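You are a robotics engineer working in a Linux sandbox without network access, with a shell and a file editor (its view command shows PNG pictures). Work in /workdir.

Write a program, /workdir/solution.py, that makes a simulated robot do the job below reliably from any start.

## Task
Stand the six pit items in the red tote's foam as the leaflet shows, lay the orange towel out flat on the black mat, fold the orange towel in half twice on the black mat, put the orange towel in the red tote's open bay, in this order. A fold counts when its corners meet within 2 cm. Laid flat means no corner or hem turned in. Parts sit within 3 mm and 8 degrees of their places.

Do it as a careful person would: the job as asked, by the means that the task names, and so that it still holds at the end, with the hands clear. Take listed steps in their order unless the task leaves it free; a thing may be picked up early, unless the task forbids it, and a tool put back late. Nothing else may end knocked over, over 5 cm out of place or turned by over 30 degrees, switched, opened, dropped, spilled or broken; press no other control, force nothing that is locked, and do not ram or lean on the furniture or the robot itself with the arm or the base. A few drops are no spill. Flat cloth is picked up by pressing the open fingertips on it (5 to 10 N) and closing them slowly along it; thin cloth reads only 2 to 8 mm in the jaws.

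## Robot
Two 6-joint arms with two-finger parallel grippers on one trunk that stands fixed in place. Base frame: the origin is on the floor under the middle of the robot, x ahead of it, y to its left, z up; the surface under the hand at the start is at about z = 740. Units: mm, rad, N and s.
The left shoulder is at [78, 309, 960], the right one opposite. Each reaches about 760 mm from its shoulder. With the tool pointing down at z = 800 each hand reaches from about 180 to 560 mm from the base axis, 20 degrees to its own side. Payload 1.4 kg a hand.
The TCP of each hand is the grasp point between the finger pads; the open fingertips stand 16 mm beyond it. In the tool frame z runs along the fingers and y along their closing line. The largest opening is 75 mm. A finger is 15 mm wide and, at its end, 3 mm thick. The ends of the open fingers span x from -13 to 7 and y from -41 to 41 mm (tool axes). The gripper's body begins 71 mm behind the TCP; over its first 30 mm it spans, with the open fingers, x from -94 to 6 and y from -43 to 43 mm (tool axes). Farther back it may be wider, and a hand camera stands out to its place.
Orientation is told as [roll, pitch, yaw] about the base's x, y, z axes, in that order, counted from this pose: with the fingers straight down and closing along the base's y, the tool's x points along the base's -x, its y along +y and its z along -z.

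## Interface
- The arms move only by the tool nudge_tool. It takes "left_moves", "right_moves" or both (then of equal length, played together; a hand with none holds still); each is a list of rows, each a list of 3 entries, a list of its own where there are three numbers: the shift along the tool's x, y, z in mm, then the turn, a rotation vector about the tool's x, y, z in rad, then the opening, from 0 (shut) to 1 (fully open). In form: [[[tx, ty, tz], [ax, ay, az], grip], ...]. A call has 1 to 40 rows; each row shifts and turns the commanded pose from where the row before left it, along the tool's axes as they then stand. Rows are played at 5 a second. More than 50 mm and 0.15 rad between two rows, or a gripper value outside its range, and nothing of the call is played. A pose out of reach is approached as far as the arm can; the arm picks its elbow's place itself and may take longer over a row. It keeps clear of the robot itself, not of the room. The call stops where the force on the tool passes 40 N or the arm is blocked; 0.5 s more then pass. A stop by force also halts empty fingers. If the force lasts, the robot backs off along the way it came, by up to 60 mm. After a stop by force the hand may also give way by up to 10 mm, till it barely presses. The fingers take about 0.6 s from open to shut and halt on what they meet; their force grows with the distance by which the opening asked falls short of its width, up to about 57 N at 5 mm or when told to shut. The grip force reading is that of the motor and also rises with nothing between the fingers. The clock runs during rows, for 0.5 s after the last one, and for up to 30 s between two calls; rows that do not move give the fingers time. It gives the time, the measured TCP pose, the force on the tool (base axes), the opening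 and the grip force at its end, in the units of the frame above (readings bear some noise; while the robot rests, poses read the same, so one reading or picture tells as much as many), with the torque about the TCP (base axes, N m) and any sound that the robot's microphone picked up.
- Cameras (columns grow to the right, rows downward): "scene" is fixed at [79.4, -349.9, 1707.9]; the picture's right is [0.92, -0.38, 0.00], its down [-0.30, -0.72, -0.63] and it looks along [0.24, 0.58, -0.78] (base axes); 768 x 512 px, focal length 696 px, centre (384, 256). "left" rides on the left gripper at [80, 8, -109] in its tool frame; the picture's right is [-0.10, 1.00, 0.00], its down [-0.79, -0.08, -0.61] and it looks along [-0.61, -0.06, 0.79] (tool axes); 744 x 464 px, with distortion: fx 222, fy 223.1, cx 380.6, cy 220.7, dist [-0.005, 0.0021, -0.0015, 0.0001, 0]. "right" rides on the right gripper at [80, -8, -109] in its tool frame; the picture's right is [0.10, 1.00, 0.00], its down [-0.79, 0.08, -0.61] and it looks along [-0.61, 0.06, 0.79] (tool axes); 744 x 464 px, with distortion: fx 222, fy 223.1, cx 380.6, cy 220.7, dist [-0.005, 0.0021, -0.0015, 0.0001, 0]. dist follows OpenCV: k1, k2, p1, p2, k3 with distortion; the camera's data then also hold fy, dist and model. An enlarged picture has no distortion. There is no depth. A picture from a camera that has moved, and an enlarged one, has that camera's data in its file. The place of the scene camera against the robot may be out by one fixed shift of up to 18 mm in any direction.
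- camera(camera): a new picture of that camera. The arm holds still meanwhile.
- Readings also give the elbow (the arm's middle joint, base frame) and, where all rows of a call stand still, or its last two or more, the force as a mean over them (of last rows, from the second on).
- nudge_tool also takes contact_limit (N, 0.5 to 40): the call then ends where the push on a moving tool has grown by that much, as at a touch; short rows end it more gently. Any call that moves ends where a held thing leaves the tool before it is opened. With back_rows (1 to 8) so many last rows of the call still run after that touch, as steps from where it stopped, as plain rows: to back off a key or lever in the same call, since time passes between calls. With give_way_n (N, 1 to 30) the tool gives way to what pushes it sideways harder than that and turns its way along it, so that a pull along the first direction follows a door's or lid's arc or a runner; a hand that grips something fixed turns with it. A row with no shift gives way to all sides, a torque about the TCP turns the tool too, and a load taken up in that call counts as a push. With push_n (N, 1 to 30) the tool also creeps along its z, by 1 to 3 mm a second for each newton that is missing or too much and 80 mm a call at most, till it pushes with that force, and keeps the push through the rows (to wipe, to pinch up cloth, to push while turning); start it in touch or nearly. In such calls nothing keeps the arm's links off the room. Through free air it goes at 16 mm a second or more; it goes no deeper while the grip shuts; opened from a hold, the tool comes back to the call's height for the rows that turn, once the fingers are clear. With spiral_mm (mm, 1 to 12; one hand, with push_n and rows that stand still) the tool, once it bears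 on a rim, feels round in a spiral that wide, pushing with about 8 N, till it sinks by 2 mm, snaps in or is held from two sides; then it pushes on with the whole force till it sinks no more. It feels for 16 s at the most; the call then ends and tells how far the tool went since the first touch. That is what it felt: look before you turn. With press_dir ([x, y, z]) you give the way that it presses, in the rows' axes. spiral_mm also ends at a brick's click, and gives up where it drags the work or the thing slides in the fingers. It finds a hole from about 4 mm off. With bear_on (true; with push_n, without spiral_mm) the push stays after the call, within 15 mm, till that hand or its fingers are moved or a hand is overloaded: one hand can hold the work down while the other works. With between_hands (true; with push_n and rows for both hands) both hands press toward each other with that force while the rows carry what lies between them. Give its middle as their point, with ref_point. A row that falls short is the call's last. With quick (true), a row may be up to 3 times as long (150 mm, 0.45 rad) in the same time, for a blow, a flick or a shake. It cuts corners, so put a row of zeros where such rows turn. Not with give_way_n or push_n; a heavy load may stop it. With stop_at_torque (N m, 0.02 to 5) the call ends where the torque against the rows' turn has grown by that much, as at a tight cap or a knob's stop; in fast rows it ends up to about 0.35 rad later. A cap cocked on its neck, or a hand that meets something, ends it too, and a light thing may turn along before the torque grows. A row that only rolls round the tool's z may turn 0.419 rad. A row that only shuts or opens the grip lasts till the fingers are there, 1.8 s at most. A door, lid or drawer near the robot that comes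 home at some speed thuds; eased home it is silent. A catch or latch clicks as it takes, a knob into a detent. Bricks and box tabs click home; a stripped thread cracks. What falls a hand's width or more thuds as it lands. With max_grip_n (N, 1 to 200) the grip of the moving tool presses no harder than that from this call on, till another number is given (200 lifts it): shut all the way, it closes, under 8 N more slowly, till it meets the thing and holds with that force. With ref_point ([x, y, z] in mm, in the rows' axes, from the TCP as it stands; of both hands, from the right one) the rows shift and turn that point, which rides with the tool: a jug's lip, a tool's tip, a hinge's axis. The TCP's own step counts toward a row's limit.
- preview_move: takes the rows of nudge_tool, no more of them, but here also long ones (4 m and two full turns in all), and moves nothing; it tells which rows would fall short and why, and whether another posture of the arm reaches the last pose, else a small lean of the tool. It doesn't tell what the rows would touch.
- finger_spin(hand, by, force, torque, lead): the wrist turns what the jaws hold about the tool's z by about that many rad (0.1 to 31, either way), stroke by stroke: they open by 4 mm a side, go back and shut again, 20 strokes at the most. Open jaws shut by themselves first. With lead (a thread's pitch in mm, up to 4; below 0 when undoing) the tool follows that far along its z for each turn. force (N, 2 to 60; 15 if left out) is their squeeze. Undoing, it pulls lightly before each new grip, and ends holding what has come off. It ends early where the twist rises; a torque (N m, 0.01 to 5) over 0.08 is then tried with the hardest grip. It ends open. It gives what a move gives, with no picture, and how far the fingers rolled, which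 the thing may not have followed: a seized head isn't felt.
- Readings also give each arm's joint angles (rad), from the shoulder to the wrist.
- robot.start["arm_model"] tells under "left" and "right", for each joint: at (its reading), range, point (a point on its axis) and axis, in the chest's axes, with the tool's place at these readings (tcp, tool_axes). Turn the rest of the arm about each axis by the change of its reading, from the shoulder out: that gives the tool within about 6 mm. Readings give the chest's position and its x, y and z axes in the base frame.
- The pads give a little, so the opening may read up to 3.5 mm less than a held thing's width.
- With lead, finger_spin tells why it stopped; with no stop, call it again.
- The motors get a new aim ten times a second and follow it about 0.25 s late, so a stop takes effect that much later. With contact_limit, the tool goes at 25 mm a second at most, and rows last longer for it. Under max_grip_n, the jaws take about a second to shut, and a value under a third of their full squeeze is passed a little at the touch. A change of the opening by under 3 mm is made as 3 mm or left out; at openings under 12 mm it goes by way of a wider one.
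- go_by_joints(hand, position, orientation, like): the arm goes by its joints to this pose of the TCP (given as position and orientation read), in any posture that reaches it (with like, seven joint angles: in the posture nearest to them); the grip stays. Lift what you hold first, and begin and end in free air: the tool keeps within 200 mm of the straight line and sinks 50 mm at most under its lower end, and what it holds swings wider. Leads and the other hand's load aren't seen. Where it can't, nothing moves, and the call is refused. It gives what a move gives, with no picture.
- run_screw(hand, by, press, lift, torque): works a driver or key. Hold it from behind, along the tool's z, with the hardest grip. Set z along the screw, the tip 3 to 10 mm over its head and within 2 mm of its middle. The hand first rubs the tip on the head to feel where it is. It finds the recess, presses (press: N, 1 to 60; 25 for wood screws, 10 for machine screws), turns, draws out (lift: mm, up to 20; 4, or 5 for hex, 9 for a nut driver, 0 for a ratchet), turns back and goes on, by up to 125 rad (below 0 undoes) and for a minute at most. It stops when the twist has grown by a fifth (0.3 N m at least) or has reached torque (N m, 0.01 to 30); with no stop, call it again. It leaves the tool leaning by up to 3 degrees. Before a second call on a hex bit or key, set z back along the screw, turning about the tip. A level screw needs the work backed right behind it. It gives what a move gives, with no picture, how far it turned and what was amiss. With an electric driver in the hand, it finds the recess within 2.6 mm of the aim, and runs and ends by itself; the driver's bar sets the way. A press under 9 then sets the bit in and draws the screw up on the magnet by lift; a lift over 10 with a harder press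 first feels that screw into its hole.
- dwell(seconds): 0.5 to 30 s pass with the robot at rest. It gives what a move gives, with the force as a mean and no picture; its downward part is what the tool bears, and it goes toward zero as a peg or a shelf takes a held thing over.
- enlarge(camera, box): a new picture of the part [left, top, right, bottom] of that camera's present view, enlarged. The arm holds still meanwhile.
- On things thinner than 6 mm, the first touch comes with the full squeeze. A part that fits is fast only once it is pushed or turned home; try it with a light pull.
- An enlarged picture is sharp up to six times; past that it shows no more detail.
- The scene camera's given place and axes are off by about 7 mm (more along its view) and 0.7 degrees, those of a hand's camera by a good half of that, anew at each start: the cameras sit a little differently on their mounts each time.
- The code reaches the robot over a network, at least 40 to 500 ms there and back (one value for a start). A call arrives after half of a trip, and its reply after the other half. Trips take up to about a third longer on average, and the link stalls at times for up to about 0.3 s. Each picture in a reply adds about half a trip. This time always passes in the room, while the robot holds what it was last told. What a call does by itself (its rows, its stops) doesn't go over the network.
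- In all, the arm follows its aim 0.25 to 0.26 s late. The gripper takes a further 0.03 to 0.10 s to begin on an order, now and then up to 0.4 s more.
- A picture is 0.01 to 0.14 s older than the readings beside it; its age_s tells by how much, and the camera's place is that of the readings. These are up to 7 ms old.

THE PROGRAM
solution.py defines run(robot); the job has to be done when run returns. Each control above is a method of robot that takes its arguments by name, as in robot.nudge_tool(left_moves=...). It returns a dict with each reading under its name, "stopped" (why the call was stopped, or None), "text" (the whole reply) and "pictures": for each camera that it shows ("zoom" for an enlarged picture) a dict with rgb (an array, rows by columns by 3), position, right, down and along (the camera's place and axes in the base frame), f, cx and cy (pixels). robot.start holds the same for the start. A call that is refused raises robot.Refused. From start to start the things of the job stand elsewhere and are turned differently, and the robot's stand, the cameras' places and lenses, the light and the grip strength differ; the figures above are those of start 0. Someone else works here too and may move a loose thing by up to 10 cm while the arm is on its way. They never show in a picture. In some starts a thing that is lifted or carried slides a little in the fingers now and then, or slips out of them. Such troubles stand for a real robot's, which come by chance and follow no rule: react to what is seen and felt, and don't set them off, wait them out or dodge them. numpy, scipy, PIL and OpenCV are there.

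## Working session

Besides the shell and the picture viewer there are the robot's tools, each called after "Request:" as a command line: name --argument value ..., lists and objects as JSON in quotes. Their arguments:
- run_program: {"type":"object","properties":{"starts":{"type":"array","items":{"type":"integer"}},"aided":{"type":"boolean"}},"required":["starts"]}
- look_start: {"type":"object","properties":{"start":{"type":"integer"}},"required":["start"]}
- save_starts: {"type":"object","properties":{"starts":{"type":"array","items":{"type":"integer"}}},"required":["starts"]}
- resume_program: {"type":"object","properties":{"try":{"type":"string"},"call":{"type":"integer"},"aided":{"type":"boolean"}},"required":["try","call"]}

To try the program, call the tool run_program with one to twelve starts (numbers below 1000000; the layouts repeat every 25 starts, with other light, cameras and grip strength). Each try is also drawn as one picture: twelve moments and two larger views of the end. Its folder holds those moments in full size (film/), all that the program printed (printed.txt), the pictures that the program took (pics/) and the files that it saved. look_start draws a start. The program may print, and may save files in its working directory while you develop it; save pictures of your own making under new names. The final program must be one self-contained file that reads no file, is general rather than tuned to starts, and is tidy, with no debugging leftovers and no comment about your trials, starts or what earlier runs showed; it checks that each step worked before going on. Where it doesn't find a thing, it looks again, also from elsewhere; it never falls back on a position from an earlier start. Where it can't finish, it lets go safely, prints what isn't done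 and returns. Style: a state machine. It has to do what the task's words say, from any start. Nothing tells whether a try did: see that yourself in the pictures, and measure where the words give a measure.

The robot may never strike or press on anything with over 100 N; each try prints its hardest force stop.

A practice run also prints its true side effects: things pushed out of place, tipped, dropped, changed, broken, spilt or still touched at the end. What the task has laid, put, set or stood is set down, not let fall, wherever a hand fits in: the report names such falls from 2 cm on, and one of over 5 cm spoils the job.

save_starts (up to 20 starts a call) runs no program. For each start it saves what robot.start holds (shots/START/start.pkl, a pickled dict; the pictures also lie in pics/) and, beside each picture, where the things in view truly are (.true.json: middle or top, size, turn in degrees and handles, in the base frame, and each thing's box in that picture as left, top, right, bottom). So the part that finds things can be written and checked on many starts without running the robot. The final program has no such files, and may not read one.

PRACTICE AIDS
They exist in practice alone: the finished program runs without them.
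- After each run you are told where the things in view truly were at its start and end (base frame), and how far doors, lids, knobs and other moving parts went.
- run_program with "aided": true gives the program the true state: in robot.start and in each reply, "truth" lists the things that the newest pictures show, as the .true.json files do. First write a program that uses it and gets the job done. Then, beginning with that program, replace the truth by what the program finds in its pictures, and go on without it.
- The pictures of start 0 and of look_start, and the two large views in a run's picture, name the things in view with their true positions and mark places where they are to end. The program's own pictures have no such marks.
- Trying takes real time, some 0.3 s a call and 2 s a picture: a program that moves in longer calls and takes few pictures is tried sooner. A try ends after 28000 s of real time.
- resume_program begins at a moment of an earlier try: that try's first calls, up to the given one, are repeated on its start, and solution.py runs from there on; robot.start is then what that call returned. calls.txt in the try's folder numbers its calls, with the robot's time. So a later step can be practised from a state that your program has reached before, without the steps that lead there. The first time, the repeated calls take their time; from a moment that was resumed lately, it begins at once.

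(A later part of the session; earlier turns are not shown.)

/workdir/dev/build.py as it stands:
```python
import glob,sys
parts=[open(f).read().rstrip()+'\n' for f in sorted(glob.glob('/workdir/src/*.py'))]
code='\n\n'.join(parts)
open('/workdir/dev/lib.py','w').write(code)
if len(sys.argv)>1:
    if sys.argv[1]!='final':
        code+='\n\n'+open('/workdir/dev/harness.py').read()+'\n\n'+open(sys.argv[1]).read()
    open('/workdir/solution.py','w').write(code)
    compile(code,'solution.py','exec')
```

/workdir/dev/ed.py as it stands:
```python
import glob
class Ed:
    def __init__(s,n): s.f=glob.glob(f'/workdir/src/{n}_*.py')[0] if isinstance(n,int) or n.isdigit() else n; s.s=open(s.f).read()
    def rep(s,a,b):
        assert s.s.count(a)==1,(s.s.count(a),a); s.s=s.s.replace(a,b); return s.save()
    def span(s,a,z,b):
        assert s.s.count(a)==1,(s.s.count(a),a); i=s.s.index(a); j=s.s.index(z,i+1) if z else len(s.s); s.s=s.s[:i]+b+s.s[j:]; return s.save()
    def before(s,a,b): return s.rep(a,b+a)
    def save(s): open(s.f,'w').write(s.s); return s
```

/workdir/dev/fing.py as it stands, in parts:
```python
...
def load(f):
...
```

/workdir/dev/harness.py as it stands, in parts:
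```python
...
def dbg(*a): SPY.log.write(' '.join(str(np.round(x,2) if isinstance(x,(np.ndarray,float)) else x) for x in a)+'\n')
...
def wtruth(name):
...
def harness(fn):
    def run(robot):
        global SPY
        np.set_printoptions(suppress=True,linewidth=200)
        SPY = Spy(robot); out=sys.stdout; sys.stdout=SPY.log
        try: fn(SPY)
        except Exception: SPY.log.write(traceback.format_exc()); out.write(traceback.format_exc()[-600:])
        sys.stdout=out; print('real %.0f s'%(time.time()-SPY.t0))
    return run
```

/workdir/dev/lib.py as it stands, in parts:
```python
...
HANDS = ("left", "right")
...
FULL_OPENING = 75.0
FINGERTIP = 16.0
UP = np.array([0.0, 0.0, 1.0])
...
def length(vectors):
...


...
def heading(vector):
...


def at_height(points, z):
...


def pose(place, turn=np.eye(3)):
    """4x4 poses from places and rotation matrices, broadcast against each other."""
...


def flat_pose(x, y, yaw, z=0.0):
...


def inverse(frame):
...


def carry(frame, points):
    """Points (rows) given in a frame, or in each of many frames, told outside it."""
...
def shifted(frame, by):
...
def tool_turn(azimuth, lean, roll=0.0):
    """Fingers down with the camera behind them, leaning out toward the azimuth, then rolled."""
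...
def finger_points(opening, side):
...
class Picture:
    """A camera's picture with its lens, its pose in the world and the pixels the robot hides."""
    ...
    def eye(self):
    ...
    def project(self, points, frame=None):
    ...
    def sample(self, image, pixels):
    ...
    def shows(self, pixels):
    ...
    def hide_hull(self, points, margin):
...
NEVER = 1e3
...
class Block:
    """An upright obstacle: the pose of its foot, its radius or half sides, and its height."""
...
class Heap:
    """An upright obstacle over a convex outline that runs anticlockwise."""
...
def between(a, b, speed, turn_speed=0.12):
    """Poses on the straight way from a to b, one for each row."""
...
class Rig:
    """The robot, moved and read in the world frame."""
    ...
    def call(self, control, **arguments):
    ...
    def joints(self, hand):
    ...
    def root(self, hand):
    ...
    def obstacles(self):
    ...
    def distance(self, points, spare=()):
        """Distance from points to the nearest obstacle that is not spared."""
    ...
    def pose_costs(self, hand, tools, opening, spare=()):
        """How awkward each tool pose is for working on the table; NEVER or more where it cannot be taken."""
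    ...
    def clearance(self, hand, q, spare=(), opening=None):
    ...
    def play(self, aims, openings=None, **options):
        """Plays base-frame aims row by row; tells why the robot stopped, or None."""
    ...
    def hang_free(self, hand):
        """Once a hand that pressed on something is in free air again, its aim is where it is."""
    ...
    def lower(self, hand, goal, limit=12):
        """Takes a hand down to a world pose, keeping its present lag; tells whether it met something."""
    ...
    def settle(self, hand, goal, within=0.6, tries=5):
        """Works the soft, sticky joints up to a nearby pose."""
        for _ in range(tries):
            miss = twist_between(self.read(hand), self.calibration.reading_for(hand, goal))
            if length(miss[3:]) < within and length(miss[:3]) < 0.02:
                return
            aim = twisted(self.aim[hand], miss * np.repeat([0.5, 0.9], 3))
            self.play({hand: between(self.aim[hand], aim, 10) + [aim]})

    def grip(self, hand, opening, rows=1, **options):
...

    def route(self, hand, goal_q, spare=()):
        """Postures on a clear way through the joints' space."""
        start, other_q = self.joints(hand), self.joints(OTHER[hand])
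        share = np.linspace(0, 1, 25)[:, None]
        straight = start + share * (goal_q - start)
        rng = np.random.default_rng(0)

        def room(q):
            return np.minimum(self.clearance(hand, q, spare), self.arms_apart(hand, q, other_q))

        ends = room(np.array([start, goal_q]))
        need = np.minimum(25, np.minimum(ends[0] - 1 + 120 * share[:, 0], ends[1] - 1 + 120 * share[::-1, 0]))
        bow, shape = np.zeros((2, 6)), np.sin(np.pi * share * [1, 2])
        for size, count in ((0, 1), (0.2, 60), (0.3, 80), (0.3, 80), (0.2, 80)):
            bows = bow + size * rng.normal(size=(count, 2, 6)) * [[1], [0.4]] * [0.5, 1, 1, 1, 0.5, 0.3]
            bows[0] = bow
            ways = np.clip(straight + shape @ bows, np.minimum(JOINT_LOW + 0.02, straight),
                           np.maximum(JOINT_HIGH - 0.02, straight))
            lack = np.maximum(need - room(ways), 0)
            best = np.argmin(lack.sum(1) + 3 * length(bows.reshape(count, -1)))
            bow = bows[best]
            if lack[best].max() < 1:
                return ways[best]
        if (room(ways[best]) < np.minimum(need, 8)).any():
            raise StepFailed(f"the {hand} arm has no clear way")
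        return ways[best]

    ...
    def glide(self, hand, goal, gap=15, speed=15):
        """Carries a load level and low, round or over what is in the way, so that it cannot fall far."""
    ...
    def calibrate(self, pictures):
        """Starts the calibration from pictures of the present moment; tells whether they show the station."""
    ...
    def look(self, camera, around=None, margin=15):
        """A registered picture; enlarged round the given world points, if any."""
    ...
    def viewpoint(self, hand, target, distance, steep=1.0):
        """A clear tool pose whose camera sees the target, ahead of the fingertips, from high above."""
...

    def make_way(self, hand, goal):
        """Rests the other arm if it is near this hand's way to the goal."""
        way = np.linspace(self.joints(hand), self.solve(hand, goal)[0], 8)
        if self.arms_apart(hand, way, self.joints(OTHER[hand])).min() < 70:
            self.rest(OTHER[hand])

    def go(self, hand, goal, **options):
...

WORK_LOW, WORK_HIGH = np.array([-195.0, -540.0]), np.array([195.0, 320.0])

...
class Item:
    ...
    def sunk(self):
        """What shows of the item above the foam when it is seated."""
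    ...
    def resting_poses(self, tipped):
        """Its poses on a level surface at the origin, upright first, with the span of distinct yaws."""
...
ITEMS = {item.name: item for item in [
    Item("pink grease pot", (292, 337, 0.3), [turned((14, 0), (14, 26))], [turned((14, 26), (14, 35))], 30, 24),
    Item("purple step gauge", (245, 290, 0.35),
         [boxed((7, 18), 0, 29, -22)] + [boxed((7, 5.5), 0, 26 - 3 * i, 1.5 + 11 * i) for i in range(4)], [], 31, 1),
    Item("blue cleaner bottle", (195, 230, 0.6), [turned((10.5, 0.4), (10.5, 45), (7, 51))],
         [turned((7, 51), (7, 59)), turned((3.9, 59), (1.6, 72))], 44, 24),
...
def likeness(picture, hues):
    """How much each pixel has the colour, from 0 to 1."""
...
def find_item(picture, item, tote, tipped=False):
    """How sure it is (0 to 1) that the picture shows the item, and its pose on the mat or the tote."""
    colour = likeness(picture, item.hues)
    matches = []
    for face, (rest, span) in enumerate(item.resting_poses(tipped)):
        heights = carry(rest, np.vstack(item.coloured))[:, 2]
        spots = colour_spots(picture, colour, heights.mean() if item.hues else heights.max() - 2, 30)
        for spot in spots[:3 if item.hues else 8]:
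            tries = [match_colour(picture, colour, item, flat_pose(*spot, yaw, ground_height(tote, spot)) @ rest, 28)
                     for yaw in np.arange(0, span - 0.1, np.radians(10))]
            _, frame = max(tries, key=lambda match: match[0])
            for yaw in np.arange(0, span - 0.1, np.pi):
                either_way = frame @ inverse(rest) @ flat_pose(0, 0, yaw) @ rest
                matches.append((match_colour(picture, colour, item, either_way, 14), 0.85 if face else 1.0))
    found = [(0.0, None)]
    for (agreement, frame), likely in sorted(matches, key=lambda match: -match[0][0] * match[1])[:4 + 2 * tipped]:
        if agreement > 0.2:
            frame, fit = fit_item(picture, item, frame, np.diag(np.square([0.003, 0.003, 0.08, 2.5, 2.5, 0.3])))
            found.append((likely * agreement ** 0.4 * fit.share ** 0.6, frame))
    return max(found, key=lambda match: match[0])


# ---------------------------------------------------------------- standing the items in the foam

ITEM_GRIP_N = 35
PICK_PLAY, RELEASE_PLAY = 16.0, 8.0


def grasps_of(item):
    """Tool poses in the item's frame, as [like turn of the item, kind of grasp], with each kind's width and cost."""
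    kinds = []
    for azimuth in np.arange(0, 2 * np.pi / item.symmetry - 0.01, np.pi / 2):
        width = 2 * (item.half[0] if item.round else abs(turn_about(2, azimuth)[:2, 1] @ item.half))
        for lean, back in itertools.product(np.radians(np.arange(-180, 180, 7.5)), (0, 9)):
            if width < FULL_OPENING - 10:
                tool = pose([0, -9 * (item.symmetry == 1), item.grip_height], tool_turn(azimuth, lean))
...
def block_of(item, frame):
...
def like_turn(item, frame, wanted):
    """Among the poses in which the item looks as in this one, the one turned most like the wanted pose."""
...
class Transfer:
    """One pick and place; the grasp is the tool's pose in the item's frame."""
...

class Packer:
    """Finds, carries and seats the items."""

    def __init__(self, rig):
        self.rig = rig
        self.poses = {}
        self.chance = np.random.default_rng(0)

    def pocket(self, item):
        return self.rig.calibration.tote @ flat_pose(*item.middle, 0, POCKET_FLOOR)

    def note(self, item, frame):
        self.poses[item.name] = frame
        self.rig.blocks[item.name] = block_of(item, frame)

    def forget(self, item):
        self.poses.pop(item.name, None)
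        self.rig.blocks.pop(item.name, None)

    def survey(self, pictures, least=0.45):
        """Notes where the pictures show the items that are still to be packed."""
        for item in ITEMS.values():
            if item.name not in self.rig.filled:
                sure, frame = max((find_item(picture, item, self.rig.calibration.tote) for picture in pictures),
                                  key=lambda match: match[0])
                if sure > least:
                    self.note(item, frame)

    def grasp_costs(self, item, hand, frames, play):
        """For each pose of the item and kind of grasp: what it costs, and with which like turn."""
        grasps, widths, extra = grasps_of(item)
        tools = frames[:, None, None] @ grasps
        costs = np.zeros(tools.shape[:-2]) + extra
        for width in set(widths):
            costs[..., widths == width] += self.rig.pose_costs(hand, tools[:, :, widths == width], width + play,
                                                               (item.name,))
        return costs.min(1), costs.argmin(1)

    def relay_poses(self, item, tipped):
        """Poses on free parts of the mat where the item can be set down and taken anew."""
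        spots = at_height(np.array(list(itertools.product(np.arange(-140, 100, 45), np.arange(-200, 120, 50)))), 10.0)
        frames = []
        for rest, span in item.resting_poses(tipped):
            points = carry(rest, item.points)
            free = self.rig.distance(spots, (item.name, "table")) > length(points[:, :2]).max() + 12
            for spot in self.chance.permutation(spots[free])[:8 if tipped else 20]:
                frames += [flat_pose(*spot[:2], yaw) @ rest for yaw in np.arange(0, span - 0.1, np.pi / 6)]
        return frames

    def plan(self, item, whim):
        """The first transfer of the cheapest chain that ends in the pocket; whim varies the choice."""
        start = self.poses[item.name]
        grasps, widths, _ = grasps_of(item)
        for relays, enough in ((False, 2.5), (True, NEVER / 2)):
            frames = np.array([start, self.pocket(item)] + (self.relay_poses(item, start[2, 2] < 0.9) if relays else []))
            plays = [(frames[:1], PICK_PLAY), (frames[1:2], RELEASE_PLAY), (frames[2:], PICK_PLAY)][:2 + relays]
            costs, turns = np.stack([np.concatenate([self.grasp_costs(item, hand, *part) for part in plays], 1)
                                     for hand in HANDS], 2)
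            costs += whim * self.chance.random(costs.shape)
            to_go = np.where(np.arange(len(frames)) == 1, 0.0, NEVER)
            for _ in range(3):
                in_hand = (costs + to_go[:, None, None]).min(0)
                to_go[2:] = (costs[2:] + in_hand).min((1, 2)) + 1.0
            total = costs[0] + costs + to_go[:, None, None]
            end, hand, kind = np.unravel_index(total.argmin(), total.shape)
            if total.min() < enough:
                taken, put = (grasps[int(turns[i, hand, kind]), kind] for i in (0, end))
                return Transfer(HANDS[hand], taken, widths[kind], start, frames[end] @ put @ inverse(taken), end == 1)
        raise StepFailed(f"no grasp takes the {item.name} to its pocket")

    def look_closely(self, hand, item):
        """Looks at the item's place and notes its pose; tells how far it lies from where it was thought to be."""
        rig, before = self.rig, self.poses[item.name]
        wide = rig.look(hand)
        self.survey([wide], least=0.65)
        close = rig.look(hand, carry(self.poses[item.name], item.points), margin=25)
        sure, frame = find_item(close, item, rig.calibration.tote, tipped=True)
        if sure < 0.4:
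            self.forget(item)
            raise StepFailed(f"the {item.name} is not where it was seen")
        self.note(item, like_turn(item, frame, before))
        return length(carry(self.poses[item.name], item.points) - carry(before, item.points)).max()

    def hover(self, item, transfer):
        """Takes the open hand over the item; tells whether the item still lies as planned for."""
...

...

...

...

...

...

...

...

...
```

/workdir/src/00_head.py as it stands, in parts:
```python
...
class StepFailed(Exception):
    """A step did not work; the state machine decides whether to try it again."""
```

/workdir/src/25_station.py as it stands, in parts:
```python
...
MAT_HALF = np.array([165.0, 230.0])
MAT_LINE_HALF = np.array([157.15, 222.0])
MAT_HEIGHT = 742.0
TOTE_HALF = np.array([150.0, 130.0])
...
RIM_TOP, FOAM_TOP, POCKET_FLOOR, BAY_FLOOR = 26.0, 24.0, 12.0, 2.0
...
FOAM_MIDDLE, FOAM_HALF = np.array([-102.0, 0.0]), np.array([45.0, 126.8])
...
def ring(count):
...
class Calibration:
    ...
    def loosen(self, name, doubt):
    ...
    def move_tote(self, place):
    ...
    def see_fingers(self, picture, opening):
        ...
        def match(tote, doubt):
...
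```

```bash
cd /workdir/dev; python3 - <<'EOF'
from ed import Ed
e=Ed(40)
e.span('class Packer:',None,'''class Packer:
    """States that stand the six items in the foam; each state gives the next one."""

    def __init__(self, rig):
        self.rig = rig
        self.poses = {}
        self.item = self.transfer = self.tote_home = None
        self.drawn_out = False
        self.setbacks = Counter()
        self.chance = np.random.default_rng(0)

    def undone(self):
        return [f"stand the {name} in the foam" for name in ITEMS if name not in self.rig.filled]

    def begin(self):
        rig = self.rig
        pictures = [rig.look(camera, MAT_CORNERS, margin=8) for camera in ("scene",) + HANDS]
        self.tote_home = rig.calibration.tote
        self.survey(pictures, 0.5)
        heap = towel_heap(pictures)
        if heap is not None:
            rig.blocks["towel"] = heap
        return self.choose

    def choose(self):
        waiting = [item for name, item in ITEMS.items() if name not in self.rig.filled and self.setbacks[name] < 12]
        if not waiting:
            return self.finish
        for self.item in waiting:
            if self.item.name not in self.poses:
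                return self.search
        swept = self.swept_by_tote()
        in_the_way = [item for item in waiting
                      if swept is not None and swept.across(carry(self.poses[item.name], item.points)).min() < 0]
        if swept is not None and not in_the_way:
            return self.draw_tote_out
        self.item = (in_the_way or waiting)[0]
        self.transfer = self.plan(swept)
        return self.hover

    def search(self):
        rig, item = self.rig, self.item
        for hand, target in rig.lookouts():
            rig.go(hand, rig.viewpoint(hand, target, 300), opening=FULL_OPENING)
            rig.look(hand)
            picture = rig.look(hand, target + at_height(ring(8) * 190, 0.0))
            self.survey([picture], 0.6)
            sure, frame = find_item(picture, item, rig.calibration.tote, tipped=True)
            if sure > 0.3 and self.examine(hand, item, frame):
                return self.choose
        self.setbacks[item.name] += 5
        raise StepFailed(f"the {item.name} is nowhere to be seen")

    def hover(self):
        rig, item, transfer = self.rig, self.item, self.transfer
        tool = transfer.start @ transfer.grasp
        tool[2, 3] = carry(transfer.start, item.points)[:, 2].max() + FINGERTIP + 20
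        rig.go(transfer.hand, tool, opening=FULL_OPENING)
        self.survey([rig.look(transfer.hand)], 0.68)
        if not self.examine(transfer.hand, item, self.poses[item.name]):
            raise StepFailed(f"the {item.name} is not where it was seen")
        self.note(item, like_turn(item, self.poses[item.name], transfer.start))
        if length(carry(self.poses[item.name] - transfer.start, item.points)).max() < 7:
            return self.pick
        self.setbacks[item.name] += 0.4
        return self.choose

    def pick(self):
        rig, item, transfer, hand = self.rig, self.item, self.transfer, self.transfer.hand
        tool = self.poses[item.name] @ transfer.grasp
        rig.grip(hand, transfer.width + PICK_PLAY)
        rig.settle(hand, shifted(tool, (rig.tool(hand)[2, 3] - tool[2, 3] - 10) * UP), within=3.5, tries=3)
        if rig.lower(hand, tool):
            raise StepFailed(f"the fingers met something on their way down to the {item.name}")
        rig.settle(hand, tool, within=1.3, tries=3)
        rig.grip(hand, transfer.width - 1, rows=3, max_grip_n=ITEM_GRIP_N)
        rig.grip(hand, 0)
        if not -4.5 < rig.width(hand) - transfer.width < 2.5:
            raise StepFailed(f"the fingers did not close on the {item.name}")
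        grasp = inverse(self.poses[item.name]) @ rig.tool(hand)
        across = carry(inverse(grasp), item.points)[:, 1]
        self.forget(item)
        self.hold(grasp @ pose([0, (across.min() + across.max()) / 2, 0]))
        rig.shift(hand, 25 * UP, speed=12)
        return self.carry_over

    def carry_over(self):
        rig, hand = self.rig, self.transfer.hand
        self.check_hold()
        goal = self.end_tool(32 if self.transfer.into_pocket else 18)
        rig.make_way(hand, goal)
        rig.glide(hand, goal)
        self.look_in_hand()
        return self.insert if self.transfer.into_pocket else self.set_down

    def insert(self):
        rig, hand = self.rig, self.transfer.hand
        depth = FOAM_TOP - POCKET_FLOOR
        for attempt in range(4):
            if rig.pose_costs(hand, self.end_tool(4)[None], rig.width(hand))[0] >= NEVER:
                raise StepFailed(f"the {self.item.name} sits badly in the fingers")
            rig.settle(hand, self.end_tool(depth + 7), within=1.5)
            self.look_in_hand()
            rig.settle(hand, self.end_tool(depth + 2), within=0.6)
            rig.shift(hand, -24 * UP, speed=3, contact_limit=8)
            if attempt and self.height_left() > 3.5:
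                rig.play({hand: [rig.aim[hand]] * 2}, push_n=8, spiral_mm=4, press_dir=(-rig.tool(hand)[2, :3]).tolist())
            self.check_hold()
            if self.height_left() < 7:
                return self.release
            rig.shift(hand, (30 if attempt else 20) * UP, speed=10)
            rig.hang_free(hand)
            rig.calibration.loosen("tote", [1, 1, 0.005])
        raise StepFailed(f"the {self.item.name} does not go into its pocket")

    def set_down(self):
        self.rig.settle(self.transfer.hand, self.end_tool(6), within=2, tries=3)
        self.rig.shift(self.transfer.hand, -14 * UP, speed=3, contact_limit=6)
        return self.release

    def release(self):
        rig, item, transfer, hand = self.rig, self.item, self.transfer, self.transfer.hand
        plays = [play for play in (24, 16, 12) if rig.clearance(hand, rig.joints(hand), ("table", "foam", "rim"),
                                                                transfer.width + play) > 2]
        rig.grip(hand, transfer.width + max(plays, default=RELEASE_PLAY), rows=3)
        rig.load[hand] = None
        rig.shift(hand, (item.height + 15) * UP, speed=12)
        rig.calibration.loosen("tote", [0.7, 0.7, 0.004])
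        self.note(item, transfer.end)
        self.survey([rig.look(hand)], 0.68, but=item)
        if transfer.into_pocket and not self.check_seat(hand, item):
            raise StepFailed(f"the {item.name} is not seated")
        self.setbacks[item.name] += 0.6
        return self.choose

    def draw_tote_out(self):
        self.drag_tote(shifted(self.tote_home, self.tote_shift()))
        self.drawn_out = True
        return self.choose

    def finish(self):
        rig = self.rig
        shift = (rig.calibration.tote - self.tote_home)[:3, 3]
        if self.drawn_out and length(shift) > 45 and self.setbacks["tote"] < 3:
            self.setbacks["tote"] += 1
            self.drag_tote(shifted(self.tote_home, [TOTE_ROOM_X, TOTE_ROOM_Y, 0]))
        foam = carry(rig.calibration.tote, at_height(FOAM_MIDDLE, FOAM_TOP)[None])[0]
        hand = rig.nearest_hand(foam)
        rig.go(hand, rig.viewpoint(hand, foam, 240), opening=FULL_OPENING)
        rig.look(hand)
        seated = [self.check_seat(hand, ITEMS[name], least=0.3) for name in sorted(rig.filled)]
        return None if all(seated) else self.choose

    def recover(self):
        """Sets down what is still held, lets go and rises."""
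        rig = self.rig
        if self.item is not None:
            self.setbacks[self.item.name] += 1
        for hand in HANDS:
            if rig.load[hand] is not None and rig.width(hand) > 5 and self.transfer.into_pocket:
                return self.put_aside
            if rig.load[hand] is not None and rig.width(hand) > 5:
                rig.shift(hand, -rig.tool(hand)[2, 3] * UP, speed=5, contact_limit=7)
            rig.let_go(hand)
        return self.choose if self.tote_home is not None else self.begin

    def put_aside(self):
        rig, transfer = self.rig, self.transfer
        transfer.into_pocket = False
        rig.shift(transfer.hand, 15 * UP)
        frames = self.relay_poses(replace(self.item, symmetry=1), False)
        costs = rig.pose_costs(transfer.hand, frames @ transfer.grasp, transfer.width + PICK_PLAY)
        transfer.end = frames[(costs + frames[:, 1, 3] / 500).argmin()]
        return self.carry_over

    def pocket(self, item):
        return self.rig.calibration.tote @ flat_pose(*item.middle, 0, POCKET_FLOOR)

    def note(self, item, frame):
        self.poses[item.name] = frame
        self.rig.blocks[item.name] = block_of(item, frame)

    def forget(self, item):
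        self.poses.pop(item.name, None)
        self.rig.blocks.pop(item.name, None)
        self.rig.filled.discard(item.name)

    def survey(self, pictures, least, but=None):
        """Notes the waiting items that the pictures show in a new place."""
        for name, item in ITEMS.items():
            if name not in self.rig.filled and item is not but:
                sure, frame = max((find_item(picture, item, self.rig.calibration.tote) for picture in pictures),
                                  key=lambda match: match[0])
                if sure > least and (name not in self.poses or self.rig.blocks[name].across(frame[:3, 3]) > 0):
                    self.note(item, frame)

    def examine(self, hand, item, frame):
        """Finds the item anew in an enlarged picture of its place; tells whether it is there."""
        picture = self.rig.look(hand, carry(frame, item.points), margin=25)
        sure, frame = find_item(picture, item, self.rig.calibration.tote, tipped=True)
        self.forget(item)
        if sure > 0.45:
            self.note(item, frame)
        return sure > 0.45

    def check_seat(self, hand, item, least=0.4):
        """Whether the item stands upright and fully down in its pocket."""
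        rig = self.rig
        picture = rig.look(hand, carry(self.pocket(item), item.points), margin=25)
        seat = self.pocket(item)
        for name in rig.filled - {item.name}:
            if length(self.poses[name][:2, 3] - picture.eye[:2]) < length(seat[:2, 3] - picture.eye[:2]):
                picture.hide_hull(carry(self.pocket(ITEMS[name]), ITEMS[name].points), 1)
        frame, fit = fit_item(picture, item.sunk(), seat, np.diag(np.square([0.02, 0.02, 0.02, 0.6, 0.6, 1.5])))
        seated = fit.share > least and abs(frame[2, 3] - seat[2, 3]) < 3 and frame[2, 2] > np.cos(np.radians(7))
        self.forget(item)
        if seated:
            self.note(item, seat)
            rig.filled.add(item.name)
        return seated

    def grasp_costs(self, hand, frames, play):
        """For each pose of the item and kind of grasp: what it costs, and with which like turn."""
        grasps, widths, extra = grasps_of(self.item)
        tools = frames[:, None, None] @ grasps
        costs = np.zeros(tools.shape[:-2]) + extra
        for width in set(widths):
            costs[..., widths == width] += self.rig.pose_costs(hand, tools[:, :, widths == width], width + play,
                                                               (self.item.name,))
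        return costs.min(1), costs.argmin(1)

    def relay_poses(self, item, tipped, barred=None):
        """Poses on free parts of the mat where the item can be set down and taken anew."""
        spots = at_height(np.array(list(itertools.product(np.arange(-135, 136, 30), np.arange(-200, 201, 40)))), 10.0)
        room = self.rig.distance(spots, (item.name, "table"))
        if barred is not None:
            room = np.minimum(room, barred.across(spots))
        frames = []
        for rest, span in item.resting_poses(tipped):
            free = spots[room >= min(length(carry(rest, item.points)[:, :2]).max() + 15, room.max())]
            for spot in self.chance.permutation(free)[:10 if tipped else 24]:
                frames += [flat_pose(*spot[:2], yaw) @ rest for yaw in np.arange(0, span - 0.1, np.pi / 6)]
        return np.array(frames)

    def plan(self, barred):
        """The first transfer of the cheapest chain that ends in the pocket, or else off the barred area."""
        item, start = self.item, self.poses[self.item.name]
        grasps, widths, _ = grasps_of(item)
        stops = [(start[None], PICK_PLAY), (self.pocket(item)[None], RELEASE_PLAY)]
        for enough in (2.5, NEVER / 2):
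            frames = np.concatenate([part for part, _ in stops])
            costs, turns = np.stack([np.concatenate([self.grasp_costs(hand, *stop) for stop in stops], 1)
                                     for hand in HANDS], 2)
            costs += min(0.3 * int(self.setbacks[item.name]), 1.5) * self.chance.random(costs.shape)
            to_go = np.where(np.arange(len(frames)) == 1, 0.0, NEVER)
            for _ in range(3):
                to_go[2:] = (costs[2:] + (costs + to_go[:, None, None]).min(0)).min((1, 2)) + 1.0
            if barred is not None:
                to_go[1], to_go[2:] = NEVER, length(frames[2:, :3, 3] - start[:3, 3]) / 300
            total = costs[0] + costs + to_go[:, None, None]
            end, hand, kind = np.unravel_index(total.argmin(), total.shape)
            if total.min() < enough:
                taken, put = (grasps[int(turns[i, hand, kind]), kind] for i in (0, end))
                return Transfer(HANDS[hand], taken, widths[kind], start, frames[end] @ put @ inverse(taken), end == 1)
            stops.append((self.relay_poses(item, start[2, 2] < 0.9, barred), PICK_PLAY))
        raise StepFailed(f"no grasp takes the {item.name} to its pocket")

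    def hold(self, grasp):
        self.transfer.grasp = grasp
        self.rig.load[self.transfer.hand] = carry(inverse(grasp), self.item.points[::4])

    def check_hold(self):
        if self.rig.width(self.transfer.hand) < self.transfer.width - 8:
            raise StepFailed(f"the {self.item.name} slipped")

    def look_in_hand(self):
        """Measures how the item sits between the fingers."""
        rig, item, hand = self.rig, self.item, self.transfer.hand
        self.check_hold()
        rig.look(hand)
        points = carry(rig.tool(hand) @ inverse(self.transfer.grasp), item.points[item.points[:, 2] < 53])
        picture = rig.look(hand, np.vstack([points, points - 15 * UP]), margin=22)
        tool = rig.tool(hand)
        axes = np.kron(np.eye(2), tool[:3, :3])

        def refit(frame, slid):
            doubt = [0.012, 0.05 * slid, 0.012, 2 * slid, 0.7, 2 * slid]
            return fit_item(picture, item, frame, axes @ np.diag(np.square(doubt)) @ axes.T)

        believed = tool @ inverse(self.transfer.grasp)
        (frame, fit), (slid_frame, slid_fit) = refit(believed, 1), refit(refit(believed, 4)[0], 1)
        if slid_fit.matched > 1.1 * fit.matched and slid_fit.share > fit.share:
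            frame, fit = slid_frame, slid_fit
        if fit.share > 0.4:
            self.hold(inverse(frame) @ tool)

    def end_tool(self, above=0.0):
        end = self.transfer.end
        if self.transfer.into_pocket:
            end = like_turn(self.item, self.pocket(self.item), end)
        return shifted(end @ self.transfer.grasp, above * UP)

    def height_left(self):
        return (self.rig.tool(self.transfer.hand) - self.end_tool())[2, 3]

    def tote_shift(self):
        """The least shift of the tote that brings all pockets out from under the robot's shoulder plate."""
        shifts = np.array([(0, 0, 0)] + [(TOTE_ROOM_X, y, 0) for y in range(-30, 160, 2)], float)
        points = np.vstack([carry(self.tote_home @ flat_pose(*item.middle, 0), item.points) for item in ITEMS.values()])
        room = self.rig.obstacles()["trunk"].across(points + shifts[:, None]).min(1)
        return shifts[np.argmax(np.minimum(room, 10) - 0.02 * length(shifts) - 8 * (length(shifts) > 45))]

    def swept_by_tote(self):
        """The area that has to be free for drawing the tote out; None if it can stay where it is."""
        if self.drawn_out or not self.tote_shift().any():
            return None
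        return Block(shifted(self.tote_home, self.tote_shift()), tuple(TOTE_HALF + 18), RIM_TOP)

    def drag_tote(self, goal):
        """Slides the tote to a pose by a grip on its rim."""
        rig = self.rig
        grasps = np.array([pose([x, TOTE_HALF[1] - 1.5, RIM_TOP], tool_turn(azimuth, lean))
                           for x in range(-30, 100, 15) for azimuth in (0, np.pi) for lean in (-0.25, 0, 0.25, 0.5)])
        costs = np.array([rig.pose_costs(hand, np.array([rig.calibration.tote, goal])[:, None] @ grasps, 26, ("rim",))
                          for hand in HANDS]).sum(1) + abs(grasps[:, 0, 3] + 15) / 100
        side, best = np.unravel_index(costs.argmin(), costs.shape)
        if costs.min() >= NEVER:
            raise StepFailed("no hand reaches the tote's rim")
        hand = HANDS[side]
        rig.go(hand, shifted(rig.calibration.tote @ grasps[best], 40 * UP), opening=26)
        rig.look(hand)
        tool = rig.calibration.tote @ grasps[best]
        rig.settle(hand, shifted(tool, 28 * UP), within=3, tries=3)
        if rig.lower(hand, tool):
            raise StepFailed("the fingers met something on their way down to the rim")
        rig.settle(hand, tool, within=1.5, tries=3)
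        rig.grip(hand, 0, rows=3, max_grip_n=ITEM_GRIP_N)
        grasp = inverse(rig.calibration.tote) @ rig.tool(hand)
        rig.shift(hand, 16 * UP, speed=6)
        for lift in (6, 0, 0):
            blocked = rig.lower(hand, shifted(goal @ grasp, lift * UP), limit=20)
            if not blocked:
                rig.settle(hand, shifted(goal @ grasp, lift * UP), within=1.5, tries=2)
            tote = rig.tool(hand) @ inverse(grasp)
            rig.calibration.move_tote([*tote[:2, 3], heading(tote[:, 0])])
            rig.look(hand)
            grasp = inverse(shifted(rig.calibration.tote, tote[2, 3] * UP)) @ rig.tool(hand)
            if blocked:
                break
        rig.let_go(hand)
        rig.calibration.loosen("tote", [3, 3, 0.02])
        rig.look(hand)
        for name in rig.filled:
            self.note(ITEMS[name], self.pocket(ITEMS[name]))
        if length((rig.calibration.tote - goal)[:2, 3]) > 5:
            raise StepFailed("the tote did not follow")
''')
e.rep('PICK_PLAY, RELEASE_PLAY = 16.0, 8.0\n','PICK_PLAY, RELEASE_PLAY = 16.0, 8.0\nTOTE_ROOM_X, TOTE_ROOM_Y = 30.0, 26.0      # how far the tote can slide before it meets the leaflet or the mat\n')
e=Ed(25)
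e.rep('MAT_LINE_HALF =','MAT_CORNERS = at_height(np.array([(1, 1), (-1, 1), (-1, -1), (1, -1)]) * MAT_HALF, 0.0)\nMAT_LINE_HALF =')
e=Ed(30)
e.before('    def route(self','''    def let_go(self, hand):
        """Opens the fingers a little and, if the hand is low, raises it."""
        self.load[hand] = None
        if self.opening[hand] < 1:
            self.grip(hand, self.width(hand) + 16, rows=2)
        height = self.tool(hand)[2, 3]
        if height < 95:
            self.shift(hand, (115 - height) * UP)

''')
e.before('    def make_way','''    def nearest_hand(self, place):
        return min(HANDS, key=lambda hand: length(self.root(hand) - place))

    def lookouts(self):
        """Hands and the places that they look at in a search, nearest to where a hand is first."""
        targets = at_height(np.array([(0, -110), (-10, -390), (0, 130), (-130, -230), (130, -230)]), 0.0)
        pairs = [(hand, target) for hand in HANDS for target in targets if length(self.root(hand) - target) < 800]
        return sorted(pairs, key=lambda pair: length(self.tool(pair[0])[:3, 3] - pair[1]))

''')
e.rep('''            if length(miss[3:]) < within and''','''            if length(miss[3:] * [1, 1, 0.6]) < within and''')
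e=Ed(35)
e.span('    return max(found, key=lambda match: match[0])',None,'''    return max(found, key=lambda match: match[0])


def towel_heap(pictures):
    """The crumpled towel as an obstacle: where all the pictures that show the place are orange."""
    grid = np.stack(np.meshgrid(np.arange(-220, 221, 5.0), np.arange(-280, 321, 5.0)), -1)
    votes = np.zeros(grid.shape[:2])
    for picture in pictures:
        pixels = picture.project(at_height(grid, 12.0))
        orange = cv2.dilate(likeness(picture, TOWEL_HUES), np.ones((7, 7)))
        votes += picture.shows(pixels) * np.where(picture.sample(orange, pixels) > 0.5, 1, -1)
    count, labels, stats, _ = cv2.connectedComponentsWithStats(np.uint8(votes > 0))
    if count < 2 or stats[1:, 4].max() < 100:
        return None
    return Heap(cv2.convexHull(np.float32(grid[labels == 1 + stats[1:, 4].argmax()]))[:, 0], 85.0)
''')
e.rep('WORK_LOW, WORK_HIGH =','TOWEL_HUES = (12, 38, 0.3)\nWORK_LOW, WORK_HIGH =')
EOF
cat > ../src/90_main.py <<'EOF'
# ---------------------------------------------------------------- the state machine

class Settler:
    """States that find the mat and the tote and calibrate the hands' cameras."""

    def __init__(self, rig):
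        self.rig = rig
        self.done = False

    def undone(self):
        return [] if self.done else ["find the mat and the tote"]

    def begin(self):
        rig = self.rig
        if not rig.calibrate([Picture(rig.call("camera", camera=camera)["pictures"][camera], camera)
                              for camera in ("scene",) + HANDS]):
            raise StepFailed("no picture shows the mat and the tote")
        return self.look_at_fingers

    def look_at_fingers(self):
        rig = self.rig
        for hand in HANDS:
            tips = np.vstack([finger_points(rig.width(hand), side)[:24] for side in (1, -1)])
            rig.calibration.see_fingers(rig.look(hand, carry(rig.tool(hand), tips)), rig.width(hand))
        self.done = True
        return None

    def recover(self):
        """Raises the hands a little, for another view."""
        rig = self.rig
        rig.play({hand: between(rig.aim[hand], shifted(rig.aim[hand], 40 * UP), 20) for hand in HANDS})
        return self.begin


def run_states(machine, patience):
    """Steps through a machine's states; after a failed step it goes on with the machine's recovery."""
    state = machine.begin
    while state is not None and patience > 0:
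        try:
            state = state()
        except StepFailed as failure:
            print(f"Setback: {failure}.")
            state, patience = machine.recover, patience - 1


def run(robot):
    rig = Rig(robot)
    machines = [(Settler(rig), 4), (Packer(rig), 30)]
    for machine, patience in machines:
        run_states(machine, patience)
        if machine.undone():
            break
    undone = [step for machine, _ in machines for step in machine.undone()]
    print("Not done: " + "; ".join(undone) + "." if undone else "The pit kit is packed.")
EOF
cat > full.py <<'EOF'
def _trace(cls):
    for n,f in list(vars(cls).items()):
        if n in('begin','choose','search','hover','pick','carry_over','insert','set_down','release','draw_tote_out','finish','recover','put_aside'):
            def g(self,f=f,n=n):
                it=getattr(self,'item',None); dbg('STATE',n,it.name if it else '',wtruth(it.name) if it else ''); return f(self)
            setattr(cls,n,g)
_trace(Packer)
_plan=Packer.plan
def _plan2(self,*a):
    t=time.time(); tr=_plan(self,*a); T=tr.start@tr.grasp; E=tr.end@tr.grasp
    dbg('PLAN',self.item.name,tr.hand,'lean',np.degrees(np.arcsin(-T[2,0])),np.degrees(np.arcsin(-E[2,0])),'w',tr.width,tr.into_pocket,tr.start[:3,3],tr.start[2,:3],'->',tr.end[:3,3],tr.end[2,:3],time.time()-t); return tr
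Packer.plan=_plan2
_fi=fit_item
def fit_item(p,it,F,cov):
    G,fit=_fi(p,it,F,cov)
    who=sys._getframe(1).f_code.co_name
    if who!='find_item': dbg('    ',who,it.name,fit.matched,fit.share,np.degrees(fit.change[:3]),fit.change[3:],'mid',carry(G,np.array([[0,0,it.height/2]]))[0],'tilt',np.degrees(np.arccos(min(1,G[2,2]))),wtruth(it.name))
    return G,fit
_fd=find_item
def find_item(p,it,tote,tipped=False):
    c,F=_fd(p,it,tote,tipped)
    if tipped: dbg('     find',it.name,c,*(() if F is None else (carry(F,np.array([[0,0,it.height/2]]))[0],F[2,:3])),wtruth(it.name))
    return c,F
_run=run
@harness
def run(robot):
    _run(robot)
EOF
python3 - <<'EOF'
from ed import Ed
e=Ed('/workdir/dev/harness.py')
e.rep("sys.stdout=out; print(","sys.stdout=out; [print(l.strip()[:150]) for l in open('log.txt') if l.startswith(('Setback','Not done','The pit'))]; print(")
EOF
cd ..; python3 dev/build.py dev/full.py
```

```text
(no output)
```

Request:
run_program --starts '[4,6]' --aided true

```text
start 4: the program ran to its end; ended at 0 s after 0 calls; force stops 0; side effects: none; picture: runs/011_start4/film.png
truly, at the start (base frame, mm): yellow oil bottle middle [398.0, 262.0, 781.0], turned 93.0 degrees; blue cleaner bottle middle [275.0, 307.0, 778.0], turned -126.0 degrees; clear wheel tube middle [500.0, 234.0, 766.0], turned -123.0 degrees; green battery tin middle [432.0, 339.0, 759.0], turned 46.0 degrees; purple step gauge middle [295.0, 365.0, 756.0], turned 3.0 degrees; pink grease pot middle [347.0, 231.0, 759.0], turned -23.0 degrees; orange towel middle [374.0, 511.0, 767.0], its own corners [[292.0, 547.0, 745.0], [392.0, 441.0, 745.0], [311.0, 493.0, 765.0], [467.0, 610.0, 750.0]], 22% lying open; black mat top [385.0, 410.0, 742.0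], turned -90.0 degrees; red tote's open bay top [422.0, 20.0, 744.0], turned -90.0 degrees; red tote middle [375.0, 20.0, 754.0], turned -90.0 degrees; black motor box middle [290.0, -220.0, 758.0], turned 7.0 degrees; shipping label middle [458.0, -255.0, 815.0], turned -90.0 degrees; yellow wheel box middle [298.0, -295.0, 755.0], turned -4.0 degrees; label feeder middle [496.0, -255.0, 777.0], turned -90.0 degrees; pit kit leaflet middle [677.0, 166.0, 873.0], turned -87.0 degrees
truly, at the end (base frame, mm): yellow oil bottle middle [398.0, 262.0, 781.0], turned 93.0 degrees; blue cleaner bottle middle [275.0, 307.0, 778.0], turned -126.0 degrees; clear wheel tube middle [500.0, 234.0, 766.0], turned -123.0 degrees; green battery tin middle [432.0, 339.0, 759.0], turned 46.0 degrees; purple step gauge middle [295.0, 365.0, 756.0], turned 3.0 degrees; pink grease pot middle [347.0, 231.0, 759.0], turned -23.0 degrees; orange towel middle [374.0, 511.0, 767.0], its own corners [[292.0, 547.0, 745.0], [392.0, 441.0, 745.0], [311.0, 493.0, 765.0], [467.0, 610.0, 750.0]], 22% lying open; black mat top [385.0, 410.0, 742.0], turned -90.0 degrees; red tote's open bay top [422.0, 20.0, 744.0], turned -90.0 degrees; red tote middle [375.0, 20.0, 754.0], turned -90.0 degrees; black motor box middle [290.0, -220.0, 758.0], turned 7.0 degrees; shipping label middle [458.0, -255.0, 815.0], turned -90.0 degrees; yellow wheel box middle [298.0, -295.0, 755.0], turned -4.0 degrees; label feeder middle [496.0, -255.0, 777.0], turned -90.0 degrees; pit kit leaflet middle [677.0, 166.0, 873.0], turned -87.0 degrees
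Traceback (most recent call last):
  File "solution.py", line 1806, in run
    try: fn(SPY)
         ~~^^^^^
  File "solution.py", line 1838, in run
    _run(robot)
    ~~~~^^^^^^^
  File "solution.py", line 1746, in run
    machines = [(Settler(rig), 4), (Packer(rig), 30)]
                                    ~~~~~~^^^^^
  File "solution.py", line 1349, in __init__
    self.setbacks = Counter()
                    ^^^^^^^
NameError: name 'Counter' is not defined
real 0 s

start 6: the program ran to its end; ended at 0 s after 0 calls; force stops 0; side effects: none; picture: runs/011_start6/film.png
truly, at the start (base frame, mm): yellow oil bottle middle [468.0, -137.0, 781.0], turned 44.0 degrees; blue cleaner bottle middle [479.0, -77.0, 778.0], turned -105.0 degrees; clear wheel tube middle [402.0, -82.0, 766.0], turned -17.0 degrees; green battery tin middle [443.0, -27.0, 759.0], turned -45.0 degrees; purple step gauge middle [341.0, -36.0, 756.0], turned 45.0 degrees; pink grease pot middle [556.0, -104.0, 759.0], turned -19.0 degrees; orange towel middle [626.0, 98.0, 767.0], its own corners [[593.0, 181.0, 745.0], [589.0, 35.0, 745.0], [568.0, 129.0, 765.0], [761.0, 102.0, 750.0]], 22% lying open; black mat top [562.0, 18.0, 742.0], turned -135.0 degrees; red tote's open bay top [312.0, -284.0, 744.0], turned -135.0 degrees; red tote middle [279.0, -251.0, 754.0], turned -135.0 degrees; pit kit leaflet middle [575.0, -389.0, 873.0], turned -131.0 degrees; shipping label middle [144.0, -504.0, 815.0], turned -135.0 degrees
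truly, at the end (base frame, mm): yellow oil bottle middle [468.0, -137.0, 781.0], turned 44.0 degrees; blue cleaner bottle middle [479.0, -77.0, 778.0], turned -105.0 degrees; clear wheel tube middle [402.0, -82.0, 766.0], turned -17.0 degrees; green battery tin middle [443.0, -27.0, 759.0], turned -45.0 degrees; purple step gauge middle [341.0, -36.0, 756.0], turned 45.0 degrees; pink grease pot middle [556.0, -104.0, 759.0], turned -19.0 degrees; orange towel middle [626.0, 98.0, 767.0], its own corners [[593.0, 181.0, 745.0], [589.0, 35.0, 745.0], [568.0, 129.0, 765.0], [761.0, 102.0, 750.0]], 22% lying open; black mat top [562.0, 18.0, 742.0], turned -135.0 degrees; red tote's open bay top [312.0, -284.0, 744.0], turned -135.0 degrees; red tote middle [279.0, -251.0, 754.0], turned -135.0 degrees; pit kit leaflet middle [575.0, -389.0, 873.0], turned -131.0 degrees; shipping label middle [144.0, -504.0, 815.0], turned -135.0 degrees
Traceback (most recent call last):
  File "solution.py", line 1806, in run
    try: fn(SPY)
         ~~^^^^^
  File "solution.py", line 1838, in run
    _run(robot)
    ~~~~^^^^^^^
  File "solution.py", line 1746, in run
    machines = [(Settler(rig), 4), (Packer(rig), 30)]
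                                    ~~~~~~^^^^^
  File "solution.py", line 1349, in __init__
    self.setbacks = Counter()
                    ^^^^^^^
NameError: name 'Counter' is not defined
real 0 s
```

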